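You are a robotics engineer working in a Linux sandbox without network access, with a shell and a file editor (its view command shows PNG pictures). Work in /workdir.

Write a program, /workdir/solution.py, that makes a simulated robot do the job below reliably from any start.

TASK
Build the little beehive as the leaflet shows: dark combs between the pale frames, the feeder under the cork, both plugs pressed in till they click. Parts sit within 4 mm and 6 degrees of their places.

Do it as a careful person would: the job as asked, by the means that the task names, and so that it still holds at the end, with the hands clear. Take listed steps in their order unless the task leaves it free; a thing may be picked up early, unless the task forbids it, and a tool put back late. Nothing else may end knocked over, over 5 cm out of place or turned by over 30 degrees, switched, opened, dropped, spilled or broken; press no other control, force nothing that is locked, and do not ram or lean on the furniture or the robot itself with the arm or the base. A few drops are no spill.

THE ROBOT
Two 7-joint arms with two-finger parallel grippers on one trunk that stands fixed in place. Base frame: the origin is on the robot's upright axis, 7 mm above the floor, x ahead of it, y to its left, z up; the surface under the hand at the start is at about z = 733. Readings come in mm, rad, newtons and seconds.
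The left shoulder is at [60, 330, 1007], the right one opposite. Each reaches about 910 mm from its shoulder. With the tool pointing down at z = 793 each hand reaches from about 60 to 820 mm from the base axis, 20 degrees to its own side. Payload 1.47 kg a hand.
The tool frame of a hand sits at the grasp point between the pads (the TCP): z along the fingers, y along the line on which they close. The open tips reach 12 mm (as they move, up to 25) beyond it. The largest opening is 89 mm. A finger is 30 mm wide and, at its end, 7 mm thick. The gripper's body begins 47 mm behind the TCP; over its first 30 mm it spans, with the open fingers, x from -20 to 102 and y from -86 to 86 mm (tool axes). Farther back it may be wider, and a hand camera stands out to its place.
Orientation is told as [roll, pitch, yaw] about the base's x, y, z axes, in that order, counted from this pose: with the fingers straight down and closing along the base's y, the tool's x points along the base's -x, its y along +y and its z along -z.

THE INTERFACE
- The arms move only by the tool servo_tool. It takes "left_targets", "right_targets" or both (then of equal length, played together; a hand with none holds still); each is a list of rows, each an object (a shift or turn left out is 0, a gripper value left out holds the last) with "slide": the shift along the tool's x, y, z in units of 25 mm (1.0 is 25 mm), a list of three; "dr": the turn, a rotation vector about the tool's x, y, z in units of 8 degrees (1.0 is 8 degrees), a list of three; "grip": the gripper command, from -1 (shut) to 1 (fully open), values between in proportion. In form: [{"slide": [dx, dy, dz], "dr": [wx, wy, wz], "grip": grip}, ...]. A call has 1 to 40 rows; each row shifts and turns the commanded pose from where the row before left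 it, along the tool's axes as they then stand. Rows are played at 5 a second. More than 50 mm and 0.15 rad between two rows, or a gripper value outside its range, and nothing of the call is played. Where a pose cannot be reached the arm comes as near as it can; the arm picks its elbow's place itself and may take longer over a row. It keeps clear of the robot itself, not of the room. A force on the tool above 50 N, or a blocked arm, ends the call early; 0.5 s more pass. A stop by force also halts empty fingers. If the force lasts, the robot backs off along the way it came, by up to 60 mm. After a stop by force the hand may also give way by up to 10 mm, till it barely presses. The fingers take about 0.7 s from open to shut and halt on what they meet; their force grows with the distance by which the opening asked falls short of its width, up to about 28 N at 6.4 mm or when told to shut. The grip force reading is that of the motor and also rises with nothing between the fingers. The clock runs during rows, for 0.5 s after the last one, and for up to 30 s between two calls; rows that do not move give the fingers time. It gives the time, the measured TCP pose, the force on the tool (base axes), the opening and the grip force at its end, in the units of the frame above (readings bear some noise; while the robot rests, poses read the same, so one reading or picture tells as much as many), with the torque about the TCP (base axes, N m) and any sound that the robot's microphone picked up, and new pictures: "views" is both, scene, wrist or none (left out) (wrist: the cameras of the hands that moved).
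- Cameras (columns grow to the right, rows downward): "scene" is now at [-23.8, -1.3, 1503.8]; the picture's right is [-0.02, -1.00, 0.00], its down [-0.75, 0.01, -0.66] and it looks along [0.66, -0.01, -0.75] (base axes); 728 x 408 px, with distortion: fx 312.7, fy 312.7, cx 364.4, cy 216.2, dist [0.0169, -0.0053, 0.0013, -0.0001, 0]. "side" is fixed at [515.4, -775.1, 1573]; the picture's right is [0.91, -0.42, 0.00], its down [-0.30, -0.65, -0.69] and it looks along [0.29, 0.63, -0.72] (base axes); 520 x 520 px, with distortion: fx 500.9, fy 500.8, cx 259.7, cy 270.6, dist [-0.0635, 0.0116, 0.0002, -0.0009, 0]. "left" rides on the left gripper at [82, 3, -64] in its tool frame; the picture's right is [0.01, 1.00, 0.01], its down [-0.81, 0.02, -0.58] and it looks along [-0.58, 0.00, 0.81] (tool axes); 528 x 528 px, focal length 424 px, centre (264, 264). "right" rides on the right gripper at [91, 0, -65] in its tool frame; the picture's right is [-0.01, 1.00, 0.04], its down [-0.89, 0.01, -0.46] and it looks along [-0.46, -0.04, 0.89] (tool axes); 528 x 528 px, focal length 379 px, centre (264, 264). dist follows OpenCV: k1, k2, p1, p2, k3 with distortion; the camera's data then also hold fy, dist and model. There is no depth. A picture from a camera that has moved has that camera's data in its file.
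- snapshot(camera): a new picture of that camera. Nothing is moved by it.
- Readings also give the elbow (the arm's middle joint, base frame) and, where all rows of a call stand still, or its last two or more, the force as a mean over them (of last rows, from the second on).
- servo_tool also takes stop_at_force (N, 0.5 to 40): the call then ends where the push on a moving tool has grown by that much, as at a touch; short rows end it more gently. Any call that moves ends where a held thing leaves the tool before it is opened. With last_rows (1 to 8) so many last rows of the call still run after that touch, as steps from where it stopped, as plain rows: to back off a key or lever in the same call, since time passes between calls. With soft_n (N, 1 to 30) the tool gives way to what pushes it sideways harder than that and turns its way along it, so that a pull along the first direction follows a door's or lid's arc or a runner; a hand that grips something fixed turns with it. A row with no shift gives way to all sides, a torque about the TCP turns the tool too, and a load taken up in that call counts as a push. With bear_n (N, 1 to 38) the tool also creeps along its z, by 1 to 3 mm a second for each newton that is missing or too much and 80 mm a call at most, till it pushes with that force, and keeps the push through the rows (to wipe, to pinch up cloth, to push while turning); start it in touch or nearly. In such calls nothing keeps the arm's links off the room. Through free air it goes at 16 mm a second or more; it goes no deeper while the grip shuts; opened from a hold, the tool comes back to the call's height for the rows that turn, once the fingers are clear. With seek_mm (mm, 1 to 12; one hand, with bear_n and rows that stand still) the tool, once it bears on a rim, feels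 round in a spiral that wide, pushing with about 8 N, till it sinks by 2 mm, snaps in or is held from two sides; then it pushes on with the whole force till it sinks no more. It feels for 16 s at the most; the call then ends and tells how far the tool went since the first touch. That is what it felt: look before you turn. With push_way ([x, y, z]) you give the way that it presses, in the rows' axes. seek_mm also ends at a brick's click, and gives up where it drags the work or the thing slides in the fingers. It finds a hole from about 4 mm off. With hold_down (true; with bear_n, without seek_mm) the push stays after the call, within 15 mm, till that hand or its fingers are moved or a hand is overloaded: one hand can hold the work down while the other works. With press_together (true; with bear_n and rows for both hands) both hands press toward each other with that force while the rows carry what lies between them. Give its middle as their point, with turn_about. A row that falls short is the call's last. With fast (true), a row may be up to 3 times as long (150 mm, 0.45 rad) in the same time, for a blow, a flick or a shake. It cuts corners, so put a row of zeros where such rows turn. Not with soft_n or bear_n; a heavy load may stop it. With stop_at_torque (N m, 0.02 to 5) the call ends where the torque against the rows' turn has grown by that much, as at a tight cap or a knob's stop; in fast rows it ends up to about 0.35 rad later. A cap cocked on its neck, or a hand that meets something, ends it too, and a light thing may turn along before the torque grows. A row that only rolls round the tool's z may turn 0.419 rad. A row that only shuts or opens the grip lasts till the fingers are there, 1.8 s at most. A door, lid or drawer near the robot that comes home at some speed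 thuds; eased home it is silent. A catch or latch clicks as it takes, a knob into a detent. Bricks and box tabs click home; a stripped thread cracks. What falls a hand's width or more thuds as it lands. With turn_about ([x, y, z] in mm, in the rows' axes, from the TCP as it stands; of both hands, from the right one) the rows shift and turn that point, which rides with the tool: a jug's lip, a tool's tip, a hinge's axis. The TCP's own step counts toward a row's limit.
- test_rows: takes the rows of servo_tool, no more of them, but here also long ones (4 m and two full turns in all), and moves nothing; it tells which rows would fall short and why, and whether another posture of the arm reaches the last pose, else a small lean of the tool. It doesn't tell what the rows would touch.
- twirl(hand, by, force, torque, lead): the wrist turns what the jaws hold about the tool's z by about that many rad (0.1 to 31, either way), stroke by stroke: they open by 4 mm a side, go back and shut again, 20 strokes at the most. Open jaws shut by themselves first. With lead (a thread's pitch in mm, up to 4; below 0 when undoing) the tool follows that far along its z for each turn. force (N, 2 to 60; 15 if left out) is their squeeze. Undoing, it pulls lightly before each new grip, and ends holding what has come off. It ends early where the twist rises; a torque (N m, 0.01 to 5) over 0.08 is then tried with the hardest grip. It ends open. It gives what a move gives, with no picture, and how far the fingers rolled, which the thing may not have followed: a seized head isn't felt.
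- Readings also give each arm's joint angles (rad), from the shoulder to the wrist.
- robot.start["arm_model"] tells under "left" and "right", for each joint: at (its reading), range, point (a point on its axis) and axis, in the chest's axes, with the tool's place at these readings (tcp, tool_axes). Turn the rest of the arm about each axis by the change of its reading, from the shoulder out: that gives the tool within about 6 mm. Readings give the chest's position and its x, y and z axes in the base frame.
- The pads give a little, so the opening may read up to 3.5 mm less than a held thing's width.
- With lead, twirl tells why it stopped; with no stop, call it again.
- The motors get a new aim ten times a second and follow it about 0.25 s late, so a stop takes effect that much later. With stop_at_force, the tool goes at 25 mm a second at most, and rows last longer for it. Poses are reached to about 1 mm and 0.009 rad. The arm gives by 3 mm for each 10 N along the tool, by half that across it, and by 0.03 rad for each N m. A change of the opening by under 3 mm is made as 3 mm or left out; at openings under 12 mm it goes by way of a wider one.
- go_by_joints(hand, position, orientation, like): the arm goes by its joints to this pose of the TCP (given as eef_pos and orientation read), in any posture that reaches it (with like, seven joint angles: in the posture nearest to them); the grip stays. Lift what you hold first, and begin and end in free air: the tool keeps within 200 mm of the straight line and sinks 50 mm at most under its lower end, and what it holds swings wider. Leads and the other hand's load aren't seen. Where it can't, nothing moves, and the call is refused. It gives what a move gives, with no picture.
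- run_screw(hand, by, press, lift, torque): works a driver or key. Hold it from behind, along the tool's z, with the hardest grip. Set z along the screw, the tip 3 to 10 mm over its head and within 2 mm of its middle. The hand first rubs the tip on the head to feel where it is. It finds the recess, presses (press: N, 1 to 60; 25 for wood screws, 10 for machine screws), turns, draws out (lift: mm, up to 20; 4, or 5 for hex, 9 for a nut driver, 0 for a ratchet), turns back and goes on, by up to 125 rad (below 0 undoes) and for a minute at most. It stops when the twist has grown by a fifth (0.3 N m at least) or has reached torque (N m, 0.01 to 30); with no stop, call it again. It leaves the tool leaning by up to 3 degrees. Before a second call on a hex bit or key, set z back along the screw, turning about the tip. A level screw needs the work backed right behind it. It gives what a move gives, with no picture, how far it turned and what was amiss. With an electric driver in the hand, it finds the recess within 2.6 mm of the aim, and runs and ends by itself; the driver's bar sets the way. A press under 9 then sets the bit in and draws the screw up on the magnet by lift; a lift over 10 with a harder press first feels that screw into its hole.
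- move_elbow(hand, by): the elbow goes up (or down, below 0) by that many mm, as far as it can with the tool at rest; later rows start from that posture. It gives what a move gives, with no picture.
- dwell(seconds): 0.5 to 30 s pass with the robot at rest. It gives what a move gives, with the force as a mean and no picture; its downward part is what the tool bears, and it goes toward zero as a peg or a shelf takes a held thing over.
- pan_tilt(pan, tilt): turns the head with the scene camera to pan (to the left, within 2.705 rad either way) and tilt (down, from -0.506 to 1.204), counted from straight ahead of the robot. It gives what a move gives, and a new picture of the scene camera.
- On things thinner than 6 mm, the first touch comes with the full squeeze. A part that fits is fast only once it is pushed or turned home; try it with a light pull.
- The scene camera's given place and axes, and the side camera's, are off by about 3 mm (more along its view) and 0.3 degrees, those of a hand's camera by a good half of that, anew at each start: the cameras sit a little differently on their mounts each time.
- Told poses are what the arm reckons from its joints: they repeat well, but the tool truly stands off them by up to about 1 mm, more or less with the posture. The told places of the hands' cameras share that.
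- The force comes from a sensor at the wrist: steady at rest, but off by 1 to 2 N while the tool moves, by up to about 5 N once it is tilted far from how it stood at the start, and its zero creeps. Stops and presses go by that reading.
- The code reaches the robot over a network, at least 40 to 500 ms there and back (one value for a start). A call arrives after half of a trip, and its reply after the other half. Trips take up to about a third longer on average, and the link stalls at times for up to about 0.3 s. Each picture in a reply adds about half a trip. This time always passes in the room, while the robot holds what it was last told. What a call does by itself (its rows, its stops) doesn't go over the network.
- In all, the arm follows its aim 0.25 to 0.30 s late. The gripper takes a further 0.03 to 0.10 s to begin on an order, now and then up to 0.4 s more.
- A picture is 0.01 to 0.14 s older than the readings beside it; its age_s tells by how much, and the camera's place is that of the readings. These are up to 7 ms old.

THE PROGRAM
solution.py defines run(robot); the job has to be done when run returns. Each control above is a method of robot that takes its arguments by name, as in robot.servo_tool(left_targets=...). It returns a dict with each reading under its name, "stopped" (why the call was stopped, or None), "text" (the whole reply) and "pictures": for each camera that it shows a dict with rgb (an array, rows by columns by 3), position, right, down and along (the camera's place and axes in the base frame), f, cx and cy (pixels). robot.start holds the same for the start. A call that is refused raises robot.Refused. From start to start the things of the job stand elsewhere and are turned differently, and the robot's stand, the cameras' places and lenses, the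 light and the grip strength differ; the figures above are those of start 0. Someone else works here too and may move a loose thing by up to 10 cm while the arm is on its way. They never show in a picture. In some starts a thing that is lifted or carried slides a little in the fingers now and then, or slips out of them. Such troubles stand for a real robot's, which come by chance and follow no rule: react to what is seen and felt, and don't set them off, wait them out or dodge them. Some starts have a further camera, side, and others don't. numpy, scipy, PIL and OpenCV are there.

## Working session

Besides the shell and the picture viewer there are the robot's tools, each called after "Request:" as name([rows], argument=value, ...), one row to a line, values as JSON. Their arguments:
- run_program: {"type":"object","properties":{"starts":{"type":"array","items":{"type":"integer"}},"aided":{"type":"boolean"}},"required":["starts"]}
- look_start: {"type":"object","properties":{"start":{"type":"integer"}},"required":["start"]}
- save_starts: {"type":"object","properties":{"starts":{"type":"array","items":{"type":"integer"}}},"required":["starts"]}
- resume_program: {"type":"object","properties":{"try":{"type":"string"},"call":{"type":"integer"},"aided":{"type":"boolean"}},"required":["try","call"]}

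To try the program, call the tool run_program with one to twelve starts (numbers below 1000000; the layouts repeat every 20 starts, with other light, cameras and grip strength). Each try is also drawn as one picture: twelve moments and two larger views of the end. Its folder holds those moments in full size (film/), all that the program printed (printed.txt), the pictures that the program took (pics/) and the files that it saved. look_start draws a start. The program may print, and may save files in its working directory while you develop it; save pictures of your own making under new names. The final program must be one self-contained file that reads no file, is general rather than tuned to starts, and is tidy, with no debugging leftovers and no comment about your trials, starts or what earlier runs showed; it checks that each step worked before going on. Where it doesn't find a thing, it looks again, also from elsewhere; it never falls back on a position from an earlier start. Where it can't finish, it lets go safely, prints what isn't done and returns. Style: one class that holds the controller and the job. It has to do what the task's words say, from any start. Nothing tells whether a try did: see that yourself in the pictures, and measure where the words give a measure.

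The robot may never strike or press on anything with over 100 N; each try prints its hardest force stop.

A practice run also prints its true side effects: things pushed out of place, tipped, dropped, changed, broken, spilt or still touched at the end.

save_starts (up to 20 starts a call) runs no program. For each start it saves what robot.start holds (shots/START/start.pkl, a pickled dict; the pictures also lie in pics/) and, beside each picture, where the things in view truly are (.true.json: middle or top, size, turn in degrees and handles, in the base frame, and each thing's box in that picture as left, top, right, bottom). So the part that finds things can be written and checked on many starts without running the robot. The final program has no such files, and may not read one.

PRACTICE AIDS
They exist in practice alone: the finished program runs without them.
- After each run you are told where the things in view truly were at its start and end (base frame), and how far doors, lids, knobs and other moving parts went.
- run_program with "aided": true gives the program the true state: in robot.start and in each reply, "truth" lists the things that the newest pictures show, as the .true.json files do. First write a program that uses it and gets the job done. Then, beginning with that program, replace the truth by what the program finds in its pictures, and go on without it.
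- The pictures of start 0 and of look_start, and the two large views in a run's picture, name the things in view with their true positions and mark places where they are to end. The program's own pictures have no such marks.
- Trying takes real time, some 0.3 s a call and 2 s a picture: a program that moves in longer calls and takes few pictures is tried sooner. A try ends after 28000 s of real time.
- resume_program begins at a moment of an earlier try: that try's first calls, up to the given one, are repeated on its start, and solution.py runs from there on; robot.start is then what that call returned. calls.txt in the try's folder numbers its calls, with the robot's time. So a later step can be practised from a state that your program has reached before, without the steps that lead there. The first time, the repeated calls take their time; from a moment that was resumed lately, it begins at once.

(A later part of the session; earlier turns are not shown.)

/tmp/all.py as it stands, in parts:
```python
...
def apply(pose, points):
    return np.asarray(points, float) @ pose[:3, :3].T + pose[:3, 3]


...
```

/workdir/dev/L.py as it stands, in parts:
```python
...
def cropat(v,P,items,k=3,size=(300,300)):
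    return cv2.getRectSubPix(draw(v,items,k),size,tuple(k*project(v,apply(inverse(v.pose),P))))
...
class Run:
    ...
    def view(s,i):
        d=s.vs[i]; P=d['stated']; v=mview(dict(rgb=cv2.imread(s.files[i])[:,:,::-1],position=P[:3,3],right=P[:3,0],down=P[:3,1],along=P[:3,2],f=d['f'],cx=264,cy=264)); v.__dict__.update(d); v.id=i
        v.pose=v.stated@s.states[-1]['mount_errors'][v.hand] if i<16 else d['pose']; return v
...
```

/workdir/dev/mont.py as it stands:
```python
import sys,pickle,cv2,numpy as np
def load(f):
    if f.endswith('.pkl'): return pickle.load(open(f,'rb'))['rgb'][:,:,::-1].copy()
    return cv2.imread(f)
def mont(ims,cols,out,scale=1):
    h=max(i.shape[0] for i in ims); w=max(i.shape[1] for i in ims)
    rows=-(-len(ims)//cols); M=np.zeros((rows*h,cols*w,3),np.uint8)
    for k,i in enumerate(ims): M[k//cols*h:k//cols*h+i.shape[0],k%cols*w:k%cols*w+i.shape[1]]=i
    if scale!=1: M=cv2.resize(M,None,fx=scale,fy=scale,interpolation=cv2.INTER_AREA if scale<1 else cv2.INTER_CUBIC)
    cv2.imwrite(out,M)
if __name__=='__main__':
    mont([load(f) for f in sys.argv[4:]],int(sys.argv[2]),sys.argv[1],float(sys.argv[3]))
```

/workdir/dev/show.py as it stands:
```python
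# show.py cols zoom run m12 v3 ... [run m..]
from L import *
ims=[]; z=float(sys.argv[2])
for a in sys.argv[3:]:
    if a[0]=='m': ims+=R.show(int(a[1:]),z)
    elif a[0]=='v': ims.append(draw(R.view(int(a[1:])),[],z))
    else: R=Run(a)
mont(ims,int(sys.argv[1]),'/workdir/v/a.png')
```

Request:
run_program(starts=[3,19,1,4], aided=true)

```text
start 3: the program ran to its end; ended at 312 s after 225 calls; force stops 0; side effects: none; picture: runs/012_start3/film.png
truly, at the start (base frame, mm): hive floor middle [546.0, -38.0, 756.0], turned 15.0 degrees; yellow hive body middle [863.0, -317.0, 798.0], turned 141.0 degrees; pale wax frame middle [589.0, -409.0, 804.0], turned -96.0 degrees; dark comb frame middle [612.0, -197.0, 804.0], turned -96.0 degrees; dark comb frame middle [593.0, -367.0, 804.0], turned -96.0 degrees; dark comb frame middle [598.0, -324.0, 804.0], turned -96.0 degrees; pale wax frame middle [603.0, -282.0, 804.0], turned -96.0 degrees; green feeder middle [607.0, -239.0, 804.0], turned -96.0 degrees; crown board middle [806.0, -31.0, 751.0], turned -97.0 degrees; blue entrance slide middle [588.0, 238.0, 769.0], turned -96.0 degrees; zinc hive roof middle [779.0, 280.0, 774.0], turned -77.0 degrees; cork bung middle [591.0, 166.0, 751.0], turned 7.0 degrees; red cell plug middle [594.0, 291.0, 756.0], turned -101.0 degrees
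truly, at the end (base frame, mm): hive floor middle [465.0, -35.0, 756.0], turned 16.0 degrees; yellow hive body middle [462.0, -26.0, 818.0], turned 16.0 degrees; pale wax frame middle [589.0, -409.0, 804.0], turned -96.0 degrees; dark comb frame middle [612.0, -197.0, 804.0], turned -96.0 degrees; dark comb frame middle [593.0, -367.0, 804.0], turned -96.0 degrees; dark comb frame middle [598.0, -324.0, 804.0], turned -96.0 degrees; pale wax frame middle [603.0, -282.0, 804.0], turned -96.0 degrees; green feeder middle [607.0, -239.0, 804.0], turned -96.0 degrees; crown board middle [806.0, -31.0, 751.0], turned -97.0 degrees; blue entrance slide middle [588.0, 238.0, 769.0], turned -96.0 degrees; zinc hive roof middle [779.0, 280.0, 774.0], turned -77.0 degrees; cork bung middle [591.0, 166.0, 751.0], turned 7.0 degrees; red cell plug middle [594.0, 291.0, 756.0], turned -101.0 degrees
Setback: the body did not go into its seat
Not in place: body, slide, pale 1, dark 1, dark 2, dark 3, pale 2, feeder, crown, plug, cork, roof
t 312 real 288 calls 225 pics 65

start 19: the program ran to its end; ended at 589 s after 347 calls; force stops 0; side effects: none; picture: runs/012_start19/film.png
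truly, at the start (base frame, mm): hive floor middle [419.0, 25.0, 765.0], turned 5.0 degrees; yellow hive body middle [875.0, -361.0, 809.0], turned -159.0 degrees; pale wax frame middle [599.0, -416.0, 815.0], turned -93.0 degrees; dark comb frame middle [610.0, -188.0, 815.0], turned -93.0 degrees; dark comb frame middle [601.0, -371.0, 815.0], turned -93.0 degrees; dark comb frame middle [603.0, -325.0, 815.0], turned -93.0 degrees; pale wax frame middle [606.0, -279.0, 815.0], turned -93.0 degrees; green feeder middle [608.0, -234.0, 815.0], turned -93.0 degrees; crown board middle [713.0, -29.0, 760.0], turned 117.0 degrees; blue entrance slide middle [536.0, 233.0, 779.0], turned -93.0 degrees; zinc hive roof middle [751.0, 303.0, 783.0], turned 13.0 degrees; cork bung middle [454.0, 303.0, 759.0], turned 166.0 degrees; red cell plug middle [612.0, 175.0, 762.0], turned 91.0 degrees
truly, at the end (base frame, mm): hive floor middle [420.0, 25.0, 765.0], turned 5.0 degrees; yellow hive body middle [420.0, 36.0, 831.0], turned 5.0 degrees; pale wax frame middle [332.0, 34.0, 834.0], turned -175.0 degrees; dark comb frame middle [610.0, -188.0, 815.0], turned -93.0 degrees; dark comb frame middle [601.0, -371.0, 815.0], turned -93.0 degrees; dark comb frame middle [442.0, 44.0, 781.0], turned -73.0 degrees; pale wax frame middle [606.0, -279.0, 815.0], turned -93.0 degrees; green feeder middle [608.0, -234.0, 815.0], turned -93.0 degrees; crown board middle [713.0, -29.0, 760.0], turned 117.0 degrees; blue entrance slide middle [427.0, -41.0, 800.0], turned -175.0 degrees; zinc hive roof middle [751.0, 303.0, 783.0], turned 13.0 degrees; cork bung middle [454.0, 303.0, 759.0], turned 166.0 degrees; red cell plug middle [612.0, 175.0, 762.0], turned 91.0 degrees
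Setback: the dark 1 slipped out of the fingers
Setback: the dark 1 was not found
Setback: the dark 1 was not found
Setback: the dark 1 was not found
Not in place: dark 1, dark 2, dark 3, pale 2, feeder, crown, plug, cork, roof
t 589 real 458 calls 347 pics 127

start 1: the program ran to its end; ended at 426 s after 305 calls; force stops 0; side effects: none; picture: runs/012_start1/film.png
truly, at the start (base frame, mm): hive floor middle [523.0, -25.0, 753.0], turned -176.0 degrees; yellow hive body middle [850.0, -353.0, 797.0], turned -145.0 degrees; pale wax frame middle [608.0, -388.0, 803.0], turned -91.0 degrees; dark comb frame middle [611.0, -162.0, 803.0], turned -91.0 degrees; dark comb frame middle [609.0, -343.0, 803.0], turned -91.0 degrees; dark comb frame middle [610.0, -298.0, 803.0], turned -91.0 degrees; pale wax frame middle [610.0, -253.0, 803.0], turned -91.0 degrees; green feeder middle [611.0, -208.0, 803.0], turned -91.0 degrees; crown board middle [776.0, 0.0, 748.0], turned -1.0 degrees; blue entrance slide middle [547.0, 260.0, 766.0], turned -91.0 degrees; zinc hive roof middle [734.0, 198.0, 771.0], turned 180.0 degrees; cork bung middle [456.0, 196.0, 747.0], turned -130.0 degrees; red cell plug middle [578.0, 236.0, 750.0], turned -40.0 degrees
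truly, at the end (base frame, mm): hive floor middle [452.0, -36.0, 753.0], turned -177.0 degrees; yellow hive body middle [452.0, -46.0, 818.0], turned -177.0 degrees; pale wax frame middle [608.0, -388.0, 803.0], turned -91.0 degrees; dark comb frame middle [611.0, -162.0, 803.0], turned -91.0 degrees; dark comb frame middle [609.0, -343.0, 803.0], turned -91.0 degrees; dark comb frame middle [610.0, -298.0, 803.0], turned -91.0 degrees; pale wax frame middle [610.0, -253.0, 803.0], turned -91.0 degrees; green feeder middle [611.0, -208.0, 803.0], turned -91.0 degrees; crown board middle [776.0, 0.0, 748.0], turned -1.0 degrees; blue entrance slide middle [449.0, 32.0, 815.0], turned 3.0 degrees; zinc hive roof middle [734.0, 198.0, 771.0], turned 180.0 degrees; cork bung middle [456.0, 196.0, 747.0], turned -130.0 degrees; red cell plug middle [578.0, 236.0, 750.0], turned -40.0 degrees
Setback: the hand met something on its way
Setback: the slide did not go into its seat
Setback: the slide is no longer where it was
Setback: the slide is no longer where it was
Setback: the slide was not found
Not in place: slide, pale 1, dark 1, dark 2, dark 3, pale 2, feeder, crown, plug, cork, roof
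t 426 real 366 calls 305 pics 100

start 4: the program ran to its end; ended at 285 s after 166 calls; force stops 0; side effects: none; picture: runs/012_start4/film.png
truly, at the start (base frame, mm): hive floor middle [549.0, 87.0, 748.0], turned -96.0 degrees; yellow hive body middle [908.0, -197.0, 791.0], turned 151.0 degrees; pale wax frame middle [636.0, -351.0, 797.0], turned -87.0 degrees; dark comb frame middle [624.0, -129.0, 797.0], turned -87.0 degrees; dark comb frame middle [633.0, -307.0, 797.0], turned -87.0 degrees; dark comb frame middle [631.0, -262.0, 797.0], turned -87.0 degrees; pale wax frame middle [629.0, -218.0, 797.0], turned -87.0 degrees; green feeder middle [626.0, -173.0, 797.0], turned -87.0 degrees; crown board middle [798.0, 108.0, 743.0], turned -86.0 degrees; blue entrance slide middle [530.0, 291.0, 761.0], turned -87.0 degrees; zinc hive roof middle [723.0, 428.0, 766.0], turned 83.0 degrees; cork bung middle [566.0, 466.0, 742.0], turned 12.0 degrees; red cell plug middle [459.0, 288.0, 745.0], turned 175.0 degrees
truly, at the end (base frame, mm): hive floor middle [422.0, 45.0, 748.0], turned -97.0 degrees; yellow hive body middle [432.0, 45.0, 812.0], turned -97.0 degrees; pale wax frame middle [636.0, -351.0, 797.0], turned -87.0 degrees; dark comb frame middle [624.0, -129.0, 797.0], turned -87.0 degrees; dark comb frame middle [633.0, -307.0, 797.0], turned -87.0 degrees; dark comb frame middle [631.0, -262.0, 797.0], turned -87.0 degrees; pale wax frame middle [629.0, -218.0, 797.0], turned -87.0 degrees; green feeder middle [626.0, -173.0, 797.0], turned -87.0 degrees; crown board middle [798.0, 108.0, 743.0], turned -86.0 degrees; blue entrance slide middle [357.0, 54.0, 782.0], turned 83.0 degrees; zinc hive roof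 middle [723.0, 428.0, 766.0], turned 83.0 degrees; cork bung middle [566.0, 466.0, 742.0], turned 12.0 degrees; red cell plug middle [459.0, 288.0, 745.0], turned 175.0 degrees
Setback: the slide is no longer where it was
Setback: no hand can take the slide
Setback: no hand can take the slide
Not in place: slide, pale 1, dark 1, dark 2, dark 3, pale 2, feeder, crown, plug, cork, roof
t 285 real 237 calls 166 pics 54
```

```bash
cd /workdir && sed -n '/TAKE slide/,$p' runs/012_start19/log.txt | sed '/SETBACK/q' | cut -c1-170; echo; grep -E "SEAT|DOWN|TAKE" runs/012_start3/log.txt | tr '\n' ';'; echo; grep -E "SEAT|DOWN|TAKE" runs/012_start4/log.txt| tr '\n' ';'
```

```text
118 TAKE slide left cost 0.7 lean 8 width 59.7 t 199.4
119    . sl [0 0 0] at [533.5 239.4 897.9] F [-0.1 0.3 0] g 72.1 off [-0.1 0.2 0 0.2]
120    . gl at [552.5 232.6 867.3] F [0 0.1 0] g 71.6 off [0.4 -0.2 -0.5 0.2]
121    . sl [2.8 0 19.8] at [552.2 232.5 847.6] F [-0.2 -0.1 0.1] g 72.1 off [0.1 -0.3 -0.2 0.2]
122   m67 slide v40+0 q 0.65 w 0.51 n 56 d [-1.5 -0.2 -0.3 0 0 0] err -0.9 0.3 -1.1 tilt 0.0/0
123    . sl [4.2 0.3 40.1] stop6 at [550.9 232.5 807.8] F [-0.3 -0.1 0.2] g 71.6 off [0.2 -0.1 0.3 0.3]
124   m68 slide v41+0 q 0.62 w 0.64 n 56 d [-0.6 0.3 -0.2 0 0 0] err -1.5 0.7 -1.3 tilt 0.0/0
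125    . sl [0 0 0] at [550.9 233.1 808.3] F [-0.2 0.1 0.4] g 59.7 off [0.2 0.5 0.8 0.2]
126    . sl [-1.7 0 -11.9] at [550.9 233 820] F [-0.3 0.4 -0.2] g 59.7 off [0.2 0.4 0.5 0.1]
127    . sl [-6.7 0 -47.5] at [551.1 232.9 868.5] F [-0.6 0.2 -0.4] g 59.7 off [0.4 0.3 1 0.2]
128   m69 slide held v42+0 q 0.66 w 0.51 n 63 d [0 -0.4 0.6 0.2 0.1 0.1] err -0.6 0.0 -0.7 tilt 0.2/0
129    . gl at [531.9 237.7 1009.3] F [0 0.2 0] g 59.7 off [0.5 0.2 0.6 0.1]
130    . gl at [465.2 -133.8 1026.9] F [0.2 0.5 -0.3] g 59.7 off [0.8 0.9 0.1 0.2]
131    . gl at [429.8 -88.9 890.6] F [-0.2 0.4 -0.1] g 59.7 off [0 -0.7 0.7 0.2]
132   m70 slide held v43+0 q 0.56 w 0.46 n 64 d [-0.4 0.2 0 -0.2 0.9 -0.1] err 0.6 0.8 -0.8 tilt 0.8/0
132   m71 body v43+0 q 0.58 w 0.58 n 102 d [-0.3 -0.2 0.6 0 0 0.1] err -0.3 0.2 0.2 tilt 0.1/0
133    . sl [0.6 -0.1 -0.6] at [430.8 -89 891.5] F [0 0.5 -0.1] g 59.7 off [0.9 -0.2 1.1 0.2]
134    . sl [-0.1 0.9 1.1] at [429.4 -88.7 890.2] F [0 0.4 0.1] g 59.7 off [-0.5 0.1 -0.2 0.2]
135    . sl [-22.2 0 26.2] stop6 at [427.3 -62.6 868.1] F [-0.3 0.2 0] g 59.7 off [-0.5 0.3 0 0.2]
136   m72 slide held v44+0 q 0.67 w 0.50 n 62 d [0.8 -0.1 -0.9 -0.1 0.7 0.1] err 0.3 -0.5 0.6 tilt 0.5/1
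136   m73 body v44+0 q 0.56 w 0.61 n 79 d [0 -0.1 -0.2 0 0 0] err -0.3 0.0 0.1 tilt 0.1/0
137    . sl [-2 0 6.8] at [426.3 -59.5 861.3] F [0.1 -1.7 0.1] g 59.7 off [-1.1 0.3 -0.4 0.4]
138    . sl [0.3 -1.1 -0.4] at [427.5 -59.5 860.8] F [-0.4 -0.9 -0.5] g 59.7 off [0.1 0.3 -0.9 0.3]
139    . sl [6.8 0 34.4] stop5 at [428 -59.5 829.9] F [0.1 0 0.2] g 59.7 TOUCH off [0.6 0.3 3.3 0.3]
139  DOWN slide left 0.8
140    . sl [0 0 0] at [428.1 -59.5 830.1] F [0.1 0.3 0.3] g 71.6 off [0.1 0 0.2 0]
141    . sl [-3 -0.1 -14.7] at [427.8 -59.8 844.8] F [0.1 0.1 -0.2] g 71.6 off [-0.2 -0.3 -0.1 0]
142    . sl [-2 0 -44.8] at [427.6 -66.7 889.5] F [0.2 0.2 -0.2] g 71.6 off [-0.8 -0.3 0.3 0]
143    . sl [0 0 0] at [428.1 -66.5 889.5] F [0.2 0.1 0] g 88.3 off [-0.3 -0.1 0.3 0.1]
144    . gl at [427.9 -66.5 960.1] F [-0.1 0.5 -0.7] g 88.3 off [0.4 0.6 0.1 0.1]
145    . gl at [452.4 -22.6 959.7] F [-0.1 0 0] g 88.3 off [-0.1 0.5 -0.1 0.2]
147    . gl at [442.7 -47.6 962.9] F [0 0.1 0.2] g 88.3 off [0.2 0.6 0.1 0.2]
148   m74 body v45+1 q 0.52 w 0.40 n 548 d [0.2 0.9 0.4 0 0.3 -0.1] err -0.1 -0.1 0.5 tilt 0.3/0
148   m75 slide v45+1 q 0.61 w 0.52 n 145 d [0.9 0.6 1.2 0.4 -0.4 0] err 0.2 -0.3 1.8 tilt 0.5/0
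148 SEAT slide True [1.2 0.8 1.2 0.4 -0.4 0]
149    . gl at [251 599.8 1099.6] F [0 0.4 -0.1] g 88.3 off [1 -0.2 -0.4 0.4]
150    . gr at [606.6 -403 1001] F [-0.6 0 0.1] g 88.8 off [0.1 1.9 -0.8 0.3]
152    . gr at [598.7 -427.8 1002.3] F [-0.4 -0.2 -0.1] g 88.8 off [0.5 0 0.5 0.2]
153   m76 pale 1 v47+1 q 0.57 w 0.55 n 411 d [-0.1 -0.5 0.5 0 0 0] err 0.2 0.3 1.0 tilt 0.0/0
153 TAKE pale 1 right cost 0.5 lean 0 width 19.1 t 263.0
154    . sr [0 0 0] at [598.2 -427.8 1002.2] F [-0.6 -0.2 0] g 33.2 off [0 0 0.4 0.2]
155    . gr at [598.7 -415.6 1008.1] F [-0.5 -0.1 0] g 33.2 off [-0.5 0.1 0.4 0.1]
156    . sr [0 0 85] at [599.1 -415.4 922.5] F [-0.5 -0.2 0] g 33.2 off [-0.1 0.3 -0.2 0.2]
157   m77 pale 1 v49+0 q 0.53 w 0.31 n 76 d [0.3 0.2 -0.3 0 0 0] err 0.5 0.5 0.6 tilt 0.0/0
158    . sr [0.3 -0.2 40.3] stop6 at [599.5 -415.5 882.1] F [-0.6 -0.1 -0.1] g 33.2 off [0 0 -0.3 0.2]
159   m78 pale 1 v50+0 q 0.57 w 0.39 n 71 d [-0.9 0 -0.2 0 0 -0.1] err -0.4 0.5 0.5 tilt 0.0/0
160    . sr [0 0 0] at [599.4 -415.4 882.1] F [-0.4 0.1 0] g 18.9 off [-0.1 0.1 -0.3 0.2]
161    . sr [0 0 -12] at [598.9 -415.4 894.2] F [-0.5 0 -0.1] g 18.9 off [-0.6 0.1 -0.2 0.2]
162    . sr [0 0 -113] at [598.8 -415.3 1007.3] F [-0.4 0 -0.4] g 18.9 off [-0.7 0.2 -0.1 0.2]
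163   m79 pale 1 held v51+0 q 0.63 w 0.49 n 45 d [-0.5 -0.2 1.1 0 -0.6 -0.1] err -1.2 1.1 -0.5 tilt 0.6/0
164    . gr at [548 -178.5 1060.9] F [-0.3 -0.2 -0.3] g 18.9 off [0.5 -0.1 0.2 0.4]
165    . gr at [333.9 33.7 1027.2] F [-0.2 -0.4 -0.4] g 18.9 off [-0.5 0.3 0.1 0.4]
166   m80 pale 1 held v52+0 q 0.57 w 0.03 n 48 d [0.1 0 0.2 0 1.1 -0.1] err 0.1 -0.1 -0.8 tilt 1.2/1 UNSURE
166   m81 pale 1 held v52+0 q 0.61 w 0.02 n 48 d [0.1 0.1 1.4 -0.4 2.3 -0.3] err -0.2 -1.3 -2.0 tilt 2.5/1 UNSURE
166   m82 pale 1 held v52+0 q 0.61 w 0.03 n 48 d [0 0 0 -0.1 0 0] err -0.3 -1.3 -2.0 tilt 2.5/1 UNSURE
166   m83 body v52+0 q 0.62 w 0.54 n 299 d [-0.4 0.9 -0.1 0 0 0] err -0.5 0.8 0.4 tilt 0.3/0
167    . sr [-1.1 0.8 0.1] at [333.2 34.7 1027.2] F [-0.5 -0.3 -0.3] g 18.9 off [-0.3 0.3 0.2 0.4]
168    . sr [0.3 -0.3 0.2] at [334.2 33.9 1026.8] F [-0.6 -0.3 -0.1] g 18.9 off [0.7 -0.5 -0.2 0.5]
169    . sr [-0.6 0.7 -0.2] at [333.1 34.7 1026.4] F [-0.5 -0.4 -0.2] g 18.9 off [-0.4 0.3 -0.6 0.3]
170    . sr [-0.8 -0.7 100.1] stop6 at [332.7 33 925.9] F [-0.7 -0.1 0.1] g 18.9 off [-0.8 -1.4 -0.4 0.3]
171    . sr [-1.3 -0.9 -0.4] stop6 at [333.2 35.1 927.1] F [-0.3 -0.3 0.1] g 18.9 off [-0.3 0.7 0.8 0.3]
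172    . sr [0.7 -0.2 0.9] stop6 at [334.3 34.1 926] F [-0.5 -0.2 -0.1] g 18.9 off [0.8 -0.3 -0.3 0.7]
173   m84 pale 1 held v53+0 q 0.64 w 0.35 n 49 d [-0.5 0.5 -0.5 0 0.6 -0.1] err 0.0 0.8 -0.3 tilt 0.8/1
173   m85 body v53+0 q 0.53 w 0.42 n 177 d [-0.1 -0.1 0.1 0 0 0.1] err -0.5 0.7 0.5 tilt 0.3/0
174    . sr [0.5 0.3 5.2] at [333.2 34.4 920.8] F [-0.6 -0.2 -0.2] g 18.9 off [-0.8 0.8 -0.1 0.4]
175    . sr [0.9 -0.7 0] at [334.8 32.9 920.8] F [-0.5 0 -0.1] g 18.9 off [0.8 -0.7 -0.1 0.3]
176    . sr [-0.8 0.7 0] at [333.5 34.2 920.9] F [-0.3 -0.3 0] g 18.9 off [-0.5 0.6 0 0.5]
177    . sr [0.6 -0.6 21.8] stop5 at [333.1 34 902.2] F [-0.6 -0.6 0.8] g 18.9 TOUCH off [-0.9 0.4 3.1 0.4]
177  DOWN pale 1 left 0.6
178    . sr [0 0 0] at [333 34.1 902.3] F [-0.4 -0.3 0.3] g 22.7 off [-0.1 0.1 0.1 0.5]
179    . sr [-0.1 0.1 -15] at [333.3 33.5 917.3] F [-0.6 -0.4 0.1] g 22.7 off [0.2 -0.5 0.1 0.5]
180    . sr [-0.1 0.1 -45] at [334 33.4 962.3] F [-0.4 -0.3 0.1] g 22.7 off [0.6 -0.4 0.1 0.5]
181    . sr [0 0 0] at [334 33.6 962.1] F [-0.4 -0.2 0] g 88.8 off [0.6 -0.2 -0.1 0.5]
182    . gr at [343.3 27.4 1023.1] F [-0.5 -0.1 0] g 88.8 off [0.1 -0.3 0.5 0.3]
184    . gr at [326.7 47.1 1022.5] F [-0.4 -0.3 0.1] g 88.8 DQ 0.16 off [-0.2 0.2 -0.1 0.3]
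185   m86 body v54+1 q 0.59 w 0.46 n 693 d [0.2 -0.1 0 0 -0.3 -0.1] err -0.3 0.6 0.5 tilt 0.1/0
185   m87 pale 1 v54+1 q 0.64 w 0.40 n 314 d [-0.3 -0.4 2.1 -0.8 0.1 0.2] err 0.2 0.3 1.9 tilt 0.8/0
185 SEAT pale 1 True [-0.5 -1 2.1 -0.8 0.1 0.2]
186    . gr at [610.1 -313.1 1002.4] F [-0.4 0.1 -0.1] g 88.8 off [0 0.6 -0.3 0.2]
188    . gr at [603.3 -336.4 1003.1] F [-0.1 0.1 0] g 88.8 off [-0.3 -0.1 0.4 0.1]
189   m88 dark 1 v56+1 q 0.49 w 0.39 n 430 d [0.4 -0.4 1.3 0 0 0] err 1.2 0.5 1.8 tilt 0.0/0
189 TAKE dark 1 right cost 0.6 lean 0 width 19.1 t 327.3
190    . sr [0 0 0] at [603.3 -336.4 1003] F [0 0.1 -0.1] g 32.4 off [-0.3 -0.1 0.3 0.1]
191    . gr at [604.1 -323.8 1008.9] F [-0.4 -0.1 0.2] g 32.4 off [-0.1 0.7 0.4 0.1]
192    . sr [0 0 85] at [604.2 -324.1 924] F [-0.2 -0.1 0.4] g 32.4 off [0 0.4 0.5 0]
193   m89 dark 1 v58+0 q 0.48 w 0.42 n 86 d [1 0.3 -0.1 0 0 0] err 2.2 0.8 1.7 tilt 0.0/0
194    . sr [1 -0.4 40.1] stop6 at [605.2 -324.3 883.8] F [-0.4 0.2 0.2] g 32.4 off [0 -0.1 0.4 0]
195   m90 dark 1 v59+0 q 0.50 w 0.36 n 83 d [-1.5 0.1 -0.2 0 0 0] err 0.7 0.9 1.5 tilt 0.0/0
196    . sr [0 0 0] at [605.2 -324.3 884.1] F [-0.2 0.2 0.2] g 18.9 off [0 -0.1 0.7 0]
197    . sr [0 0 -12] at [605.3 -324.3 895.9] F [-0.1 0.1 -0.4] g 18.9 off [0.1 -0.1 0.5 0]
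198    . sr [0 0 -113] at [605.2 -324.1 1009] F [-0.4 0.1 -0.6] g 18.9 off [0 0.1 0.6 0]
199   m91 dark 1 held v60+0 q 0.46 w 0.27 n 55 d [0 -0.2 0.7 0.1 -0.8 0.2] err 0.5 1.2 1.6 tilt 0.8/0
200    . gr at [559.3 -199.9 1060.2] F [-0.4 0.1 -0.4] g 18.9 off [-0.1 0.1 0.1 0.4]
201    . gr at [439.4 -16.5 1040.5] F [-2.6 3 0.6] g 0.0 DQ 0.50 the held thing left the tool {'stopped (right hand)': 'the held thing left the tool; the commanded pose i
201 SETBACK RuntimeError: the dark 1 slipped out of the fingers

38 TAKE floor right cost 0.1 lean 0 width 9.4 t 71.7;59 TAKE body right cost 0.4 lean 25 width 11.5 t 105.3;80  DOWN body left 1.0;88 SEAT body False [0.1 -1.2 5.2 0 0.3 -0.1];92 TAKE body right cost 0.1 lean 0 width 11.5 t 148.4;110  DOWN body left 2.9;118 SEAT body False [-0.2 1.1 4.3 0 0.3 0];122 TAKE body right cost 0.1 lean 0 width 11.5 t 189.2;143  DOWN body left 4.5;147  DOWN body left 5.0;153  DOWN body left 4.9;157  DOWN body left 6.4;161  DOWN body left 4.9;167  DOWN body left 5.9;172  DOWN body left 5.1;178  DOWN body left 6.1;184  DOWN body left 6.1;189  DOWN body left 5.4;199 TAKE body right cost 0.1 lean 0 width 11.5 t 275.6;216  DOWN body left 3.9;224 SEAT body False [0.4 1 4.4 0 0.3 -0.1];
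38 TAKE floor left cost 0.1 lean 0 width 9.8 t 74.9;61 TAKE body right cost 1.0 lean 35 width 11.9 t 117.5;84  DOWN body left 1.9;92 SEAT body True [-0.5 1 2.9 -0.2 -0.2 0.2];110 TAKE slide left cost 0.6 lean 8 width 58.2 t 192.9;124 TAKE slide left cost 0.7 lean 8 width 58.2 t 214.5;147  DOWN slide left -0.4;156 SEAT slide False [-1.3 0.6 -8.6 0.4 -1.5 0];
```

```bash
cd /workdir && sed -n '/TAKE slide/,$p' runs/012_start1/log.txt | sed '/SETBACK/q' | cut -c1-170 | head -40; echo;  sed -n '/TAKE floor/,$p' runs/012_start1/log.txt | head -16 | cut -c1-170
```

```text
112 TAKE slide left cost 0.8 lean 8 width 59.2 t 179.2
113    . sl [0 0 0] at [556.2 265.9 883.6] F [-0.1 -1.1 0.8] g 70.7 off [0.2 0 0 0.1]
114    . gl at [561.4 262.4 851] F [0.7 -0.9 0.1] g 70.7 off [0.4 0.3 -0.1 0.3]
115    . sl [2.8 0 19.8] at [561.5 262 831.4] F [0.6 -1.3 0.8] g 70.7 off [0.5 -0.1 0.3 0.3]
116   m54 slide v36+0 q 0.51 w 0.31 n 54 d [-3 -0.9 0.8 0 0 0] err -4.5 1.4 -3.8 tilt 0.0/0
117    . sl [2.5 0.9 39.2] stop6 at [558.9 261.3 792.3] F [0.1 -1 0.7] g 70.7 off [0.8 0.1 0.4 0.3]
118   m55 slide v37+0 q 0.47 w 0.20 n 54 d [-1.5 0.9 0.4 0 0 0] err -6.0 2.3 -3.4 tilt 0.0/0
119    . sl [-1.6 -0.9 -0.2] stop6 at [556.9 261.7 791.9] F [0.4 -1.2 0.7] g 70.7 off [0.3 -0.4 -0.3 0.3]
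120    . sl [0 0 0] at [557.1 261.7 792.2] F [0.6 -1.2 0.6] g 58.8 off [0.5 -0.4 0 0.3]
121    . sl [-1.7 0 -11.9] at [556.7 261.6 804.3] F [0.3 -1.3 0] g 58.8 off [0.1 -0.5 0.1 0.2]
122    . sl [-6.7 0 -47.5] at [556.3 262 853] F [0.2 -1.3 -0.3] g 58.8 off [-0.3 -0.1 0.8 0.3]
123   m56 slide held v38+0 q 0.59 w 0.55 n 59 d [1.8 -0.9 -1.6 0.4 0.9 0.3] err -2.9 1.3 -2.5 tilt 1.2/0
123   m57 slide held v38+0 q 0.65 w 0.41 n 58 d [3 -1.1 -2.4 0 0.1 0.1] err -1.9 1.4 -1.7 tilt 0.3/0
123   m58 slide held v38+0 q 0.65 w 0.43 n 58 d [0 -0.1 0 -0.1 0 -0.1] err -1.9 1.4 -1.7 tilt 0.3/0
124    . gl at [441.9 106.4 874.4] F [0.2 -1 0.9] g 58.8 off [0.1 0.3 0.2 0.3]
125   m59 slide held v39+0 q 0.52 w 0.44 n 58 d [0.9 0 -0.6 -0.1 0.2 0.2] err -1.3 -1.0 -1.8 tilt 0.4/1
125   m60 body v39+0 q 0.60 w 0.61 n 97 d [-0.8 -1.2 0.1 0 0 0] err -1.5 -1.6 -0.7 tilt 0.2/0
126    . sl [-2 -0.6 0.6] at [441.3 104.1 874.3] F [0.3 -0.8 0.7] g 58.8 off [0 0.1 0.4 0.2]
127    . sl [-22.5 -0.1 26.2] stop6 at [443.4 78 851.4] F [0.1 -0.2 0.5] g 58.8 off [0 -0.1 0.2 0.2]
128   m61 slide held v40+0 q 0.68 w 0.61 n 58 d [0.4 0 0.1 -0.2 0.1 -0.1] err -0.8 -1.0 -1.0 tilt 0.6/1
128   m62 body v40+0 q 0.55 w 0.51 n 78 d [0.4 0.4 -0.3 0 0 0.1] err -1.1 -1.2 -1.0 tilt 0.2/0
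129    . sl [-1.7 0.3 5.8] at [444.5 78 846.9] F [0.3 3.4 3.2] g 58.8 off [0.6 2.4 1.2 0.3]
130    . sl [-2.1 -0.7 1.5] at [444.2 76.8 845.5] F [0.8 5.3 2.9] g 58.8 off [0.3 1.2 -0.2 0.2]
131    . sl [-1.2 -0.4 0] at [444 75.6 845.4] F [0.5 6.4 2.7] g 58.8 off [0.1 0 -0.3 0.2]
132    . sl [6 0.1 34.3] stop5 at [444 75 843.3] F [0 -0.6 0.7] g 58.8 TOUCH off [0.1 -0.6 32.4 0.2]
132  DOWN slide left 29.9
133    . sl [-0.5 0 -6.5] at [444.1 75 850.3] F [0.5 -0.4 0.6] g 58.8 off [0.2 -0.6 0.6 0.2]
134   m63 slide held v41+0 q 0.62 w 0.56 n 58 d [0 0 -0.3 -0.2 -0.2 -0.1] err -1.1 -0.7 -1.4 tilt 1.6/2
134   m64 body v41+0 q 0.52 w 0.52 n 78 d [0.1 -3.6 0 0 0 0.2] err -1.0 -1.8 -1.0 tilt 0.2/0
135    . sl [-2.9 -0.5 4.8] at [444.4 74.7 846.8] F [-1 5.7 4.1] g 58.8 off [0.7 2.8 1.3 0.2]
136    . sl [-2.5 -0.9 1.8] at [444.4 72.8 845.3] F [-0.9 7.1 4.1] g 58.8 off [0.7 0.9 -0.2 0.2]
137    . sl [5.9 0.2 34.3] stop5 at [444.3 72.5 843.2] F [0.1 -0.4 1] g 58.8 TOUCH off [0.6 0.6 32.6 0.2]
137  DOWN slide left 30.1
138    . sl [-1.6 -0.7 -6.1] at [443.5 72.4 849.9] F [0.6 1.4 0.5] g 58.8 off [-0.2 0.5 0.4 0.1]
139   m65 slide held v42+0 q 0.58 w 0.48 n 67 d [0 -0.5 0.1 -0.3 0.1 -0.2] err -1.1 -0.4 -0.9 tilt 1.5/2
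139   m66 body v42+0 q 0.53 w 0.49 n 78 d [-0.2 -2.4 -0.1 0 0 0.2] err -1.3 -1.2 -1.1 tilt 0.2/0
140    . sl [-2.5 -0.2 4.5] at [444.3 72.3 846.9] F [-0.9 7.8 5.3] g 58.8 off [0.6 3.7 1.4 0.4]
141    . sl [-3.3 -0.9 2] at [444.1 67.9 844.3] F [1.1 5.2 3.3] g 58.8 off [0.4 -0.7 -1.2 0.1]
142    . sl [0.6 -0.3 -1.3] at [443.1 67.7 844.8] F [1.5 3 0.4] g 58.8 off [-0.6 -0.9 -0.7 0.1]
143    . sl [6.7 1 33.5] stop5 at [443.1 67.5 841.8] F [0.1 2 0.9] g 58.8 TOUCH off [-0.6 -1.1 31.2 0.1]

39 TAKE floor right cost 0.1 lean 0 width 9.9 t 71.5
40    . sr [0 0 0] at [436.3 -183.5 891.3] F [-0.5 1 -0.5] g 34.1 off [0 0.5 0.1 0.2]
41    . gr at [437.8 -177.2 1008] F [-0.4 1.9 -0.3] g 34.1 off [0.4 0.3 0.6 0.3]
42    . gr at [478.3 -4.8 950.6] F [-0.4 0 0.2] g 34.1 DQ 0.33 off [0 0.4 -0.4 0.1]
43    . gr at [423.5 -47.2 826.6] F [0.6 0.1 0.4] g 34.1 off [0.1 -0.1 -0.4 0.2]
44    . sr [0 0 5] at [424 -46.6 821.9] F [0.3 0 0.6] g 34.1 off [0.6 0.5 -0.1 0.2]
45   m38 floor v18+0 q 0.38 w 0.27 n 88 d [1.6 0.2 0 0 0 0.1] err 0.0 0.6 -3.0 tilt 0.0/0
46    . sr [0 1.7 40] stop6 at [426.5 -46.8 784] F [0.4 0.6 2.7] g 34.1 off [1.4 0.2 1.9 0.3]
47    . sr [-0.1 -1.4 1.9] stop6 at [425.6 -47.3 783.9] F [0 0.7 0.6] g 34.1 TOUCH off [0.5 -0.3 1.8 0.3]
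47 SETBACK RuntimeError: the hand met something on its way
48    . sr [0 0 0] at [427 -46.3 783.4] F [-0.3 -1.5 4.2] g 42.1 off [1.4 1 -0.5 0.5]
49    . sr [0.8 1.5 -44.5] at [428.2 -45.9 828.1] F [0.7 0.2 0] g 42.1 off [1.2 0.4 -0.3 0.5]
50    . sr [0 0 0] at [428.2 -45.9 827.9] F [0.4 0.2 0.1] g 88.9 off [1.2 0.4 -0.5 0.5]
51    . gr at [501.5 -67.5 972.3] F [-0.4 0.4 0] g 88.9 off [-0.9 1.2 -0.6 0.2]
53    . gr at [438.4 -175.5 1011.3] F [-0.2 2.2 -1] g 88.9 off [0.8 0.2 0 0.2]
54    . gr at [436.4 -182.4 887.9] F [-0.5 1.9 -0.3] g 88.9 off [0 0.6 -1 0.2]
```

```bash
cd /workdir/dev && grep -E " m(3[5-9]|4[0-9]|5[0-4]) " ../runs/012_start1/log.txt | cut -c1-130; python3 show.py 3 1.2 012_start1 m38 m54 m55 m37 m62
```

```text
34   m35 holder v0+15 q 0.25 w 0.10 n 1098 d [0.3 -0.8 0 0 0 0.4] UNSURE
34   m36 holder v0+15 q 0.57 w 0.55 n 1077 d [-0.2 0.3 0 0 0 0.3]
39   m37 floor v16+1 q 0.56 w 0.51 n 389 d [-1.6 -0.1 -1.1 0 0 0] err -1.6 0.4 -3.1 tilt 0.0/0
45   m38 floor v18+0 q 0.38 w 0.27 n 88 d [1.6 0.2 0 0 0 0.1] err 0.0 0.6 -3.0 tilt 0.0/0
55   m39 floor v19+1 q 0.60 w 0.57 n 412 d [-0.4 0.3 2.2 0 0 0] err -0.4 0.9 -0.8 tilt 0.0/0
62   m40 floor v21+0 q 0.54 w 0.50 n 106 d [1 -0.5 0.1 0 0 0.1] err 0.6 0.5 -0.7 tilt 0.0/0
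64   m41 floor v22+0 q 0.55 w 0.56 n 81 d [0.6 -0.2 0.1 0 0 0] err 1.2 0.3 -0.6 tilt 0.0/0
75   m42 floor v23+1 q 0.60 w 0.56 n 430 d [0.1 -1.8 -0.4 0 0 -0.1] err 0.5 -0.0 -0.6 tilt 0.3/0
79   m43 body v25+1 q 0.78 w 0.72 n 1040 d [0.1 0.4 0.3 0 0 0] err 0.6 -0.0 -0.5 tilt 0.0/0
83   m44 body v27+0 q 0.72 w 0.61 n 228 d [0 -0.4 0.2 0 0 0] err 0.6 -0.4 -0.3 tilt 0.0/0
85   m45 body v28+0 q 0.64 w 0.50 n 154 d [0.2 0.2 0.2 0 0 0.1] err 0.8 -0.2 -0.1 tilt 0.0/0
89   m46 body held v29+0 q 0.66 w 0.37 n 120 d [0.3 -0.5 0 0.5 0 0] err -0.3 -0.4 0.0 tilt 0.7/1
93   m47 body held v30+0 q 0.64 w 0.36 n 121 d [-0.2 0.1 0.4 0.1 -0.2 0] err 0.1 -0.3 -0.2 tilt 0.3/0
93   m48 floor v30+0 q 0.71 w 0.63 n 131 d [-0.8 0.4 0.1 0 0 0.1] err -0.2 0.3 -0.5 tilt 0.3/0
97   m49 body held v31+0 q 0.65 w 0.37 n 153 d [0.5 -1 -0.6 0.7 0 0.1] err 0.0 0.5 -1.1 tilt 0.4/0
97   m50 floor v31+0 q 0.58 w 0.49 n 107 d [-0.6 0.2 0.6 0 0 0.2] err -0.8 0.5 0.1 tilt 0.3/0
107   m51 floor v32+1 q 0.64 w 0.56 n 200 d [0.4 -1.5 -3.9 0.1 0 0.1] err -0.4 -1.0 -3.8 tilt 0.3/0
107   m52 body v32+1 q 0.67 w 0.53 n 941 d [-0.8 0.4 3.4 0 0.1 -0.1] err -0.7 -0.4 -0.8 tilt 0.2/0
112   m53 slide v34+1 q 0.57 w 0.43 n 129 d [-1.3 1.8 -6 0 0 0.2] err -1.6 2.3 -4.6 tilt 0.0/0
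116   m54 slide v36+0 q 0.51 w 0.31 n 54 d [-3 -0.9 0.8 0 0 0] err -4.5 1.4 -3.8 tilt 0.0/0
```

View /workdir/v/a.png

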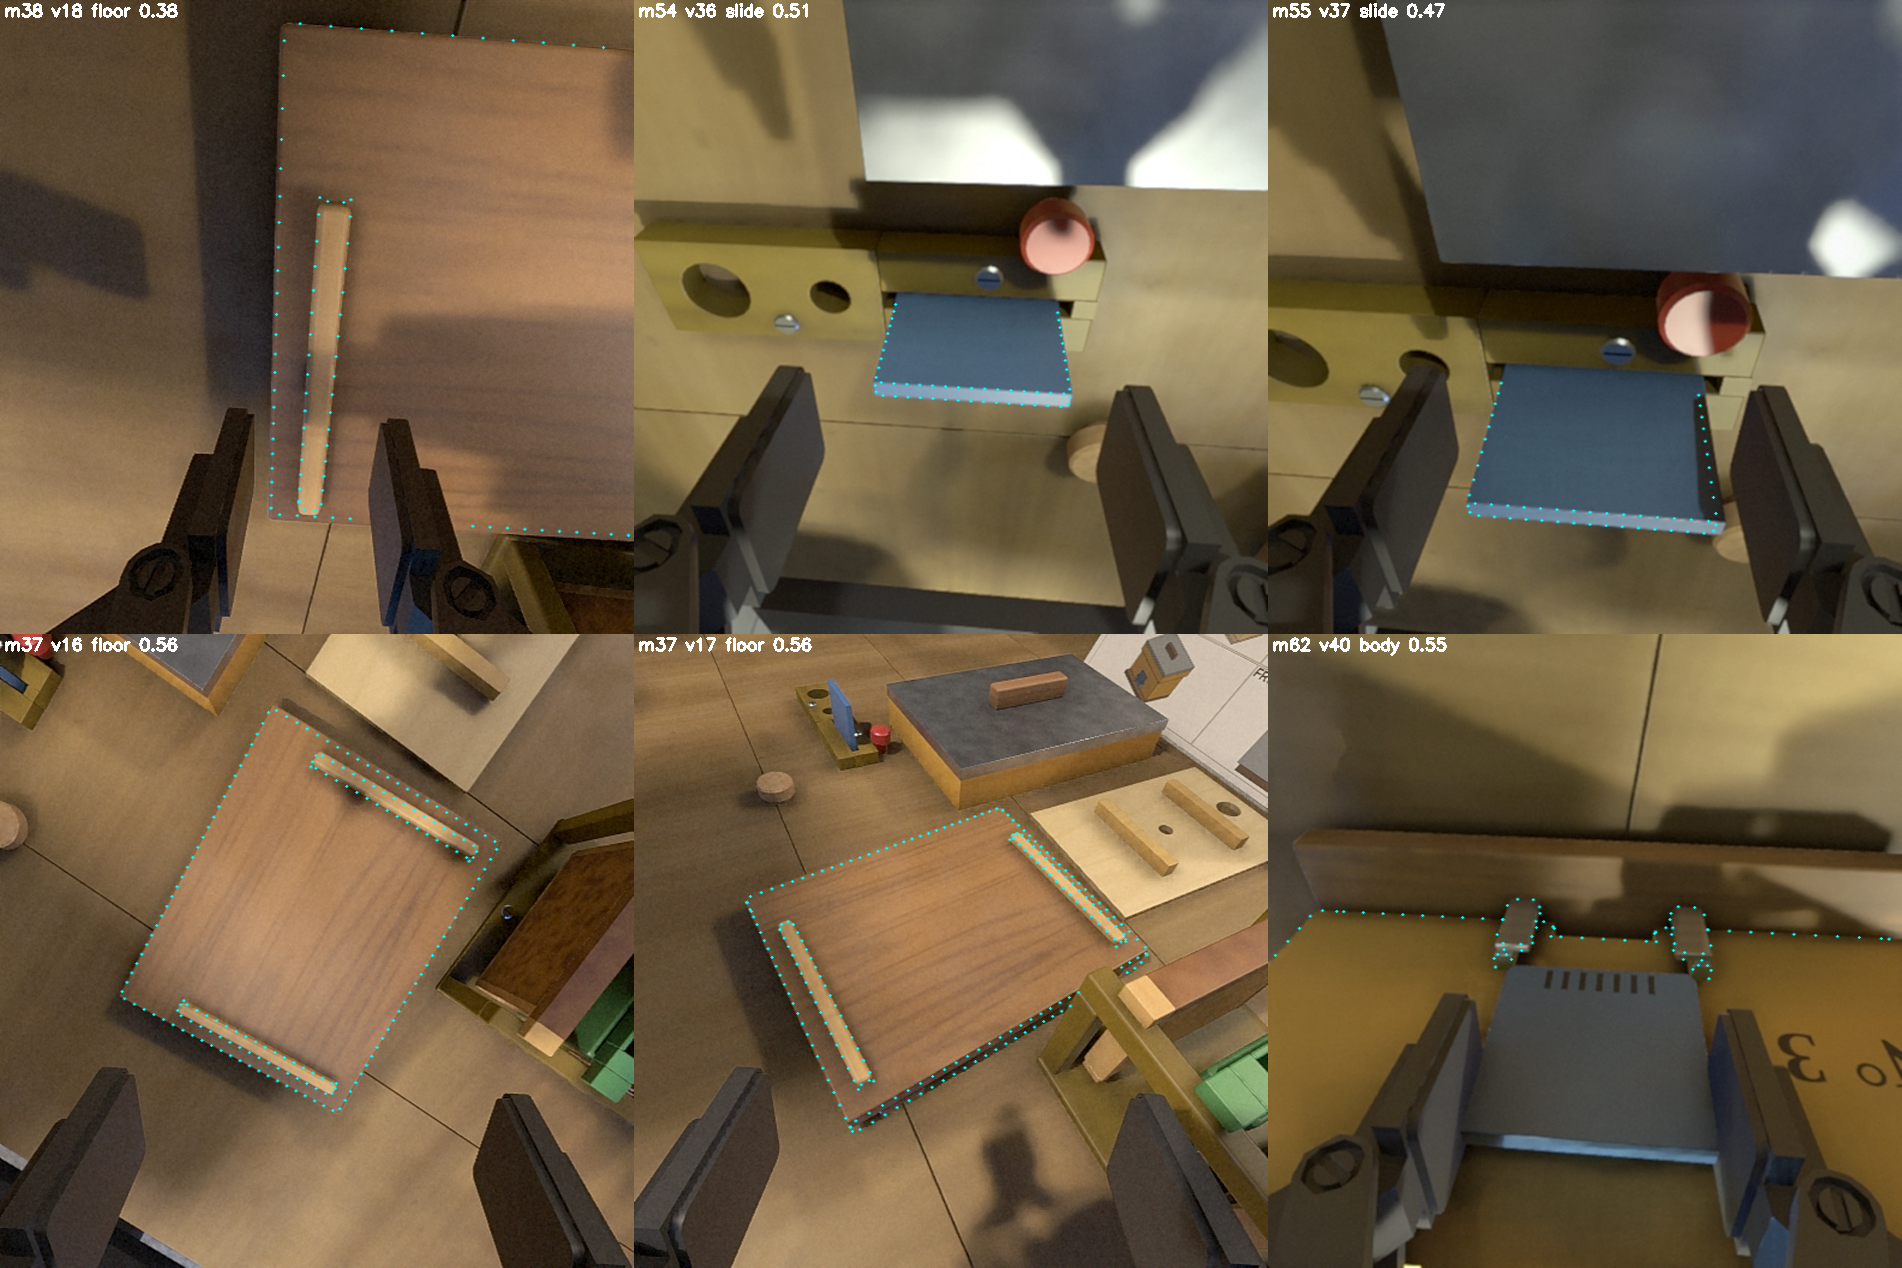

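```bash
cd /workdir/dev && cat > t2.py <<'E'
from L import *
ims=[]
for tag,ids in (('012_start1',(40,41,42)),('012_start19',(43,45,46))):
    R=Run(tag)
    for i in ids:
        m=[m for m in R.ms if m['name']=='body' and i in m['views']][-1]; v=R.view(i); s=R.states[-1]['scale']
        ims.append(cropat(v,apply(m['pose'],np.array([0,-83,30])*s),[],3,(620,380)))
mont(ims,3,'../v/a.png')
E
python3 t2.py
```

```text
(no output)
```

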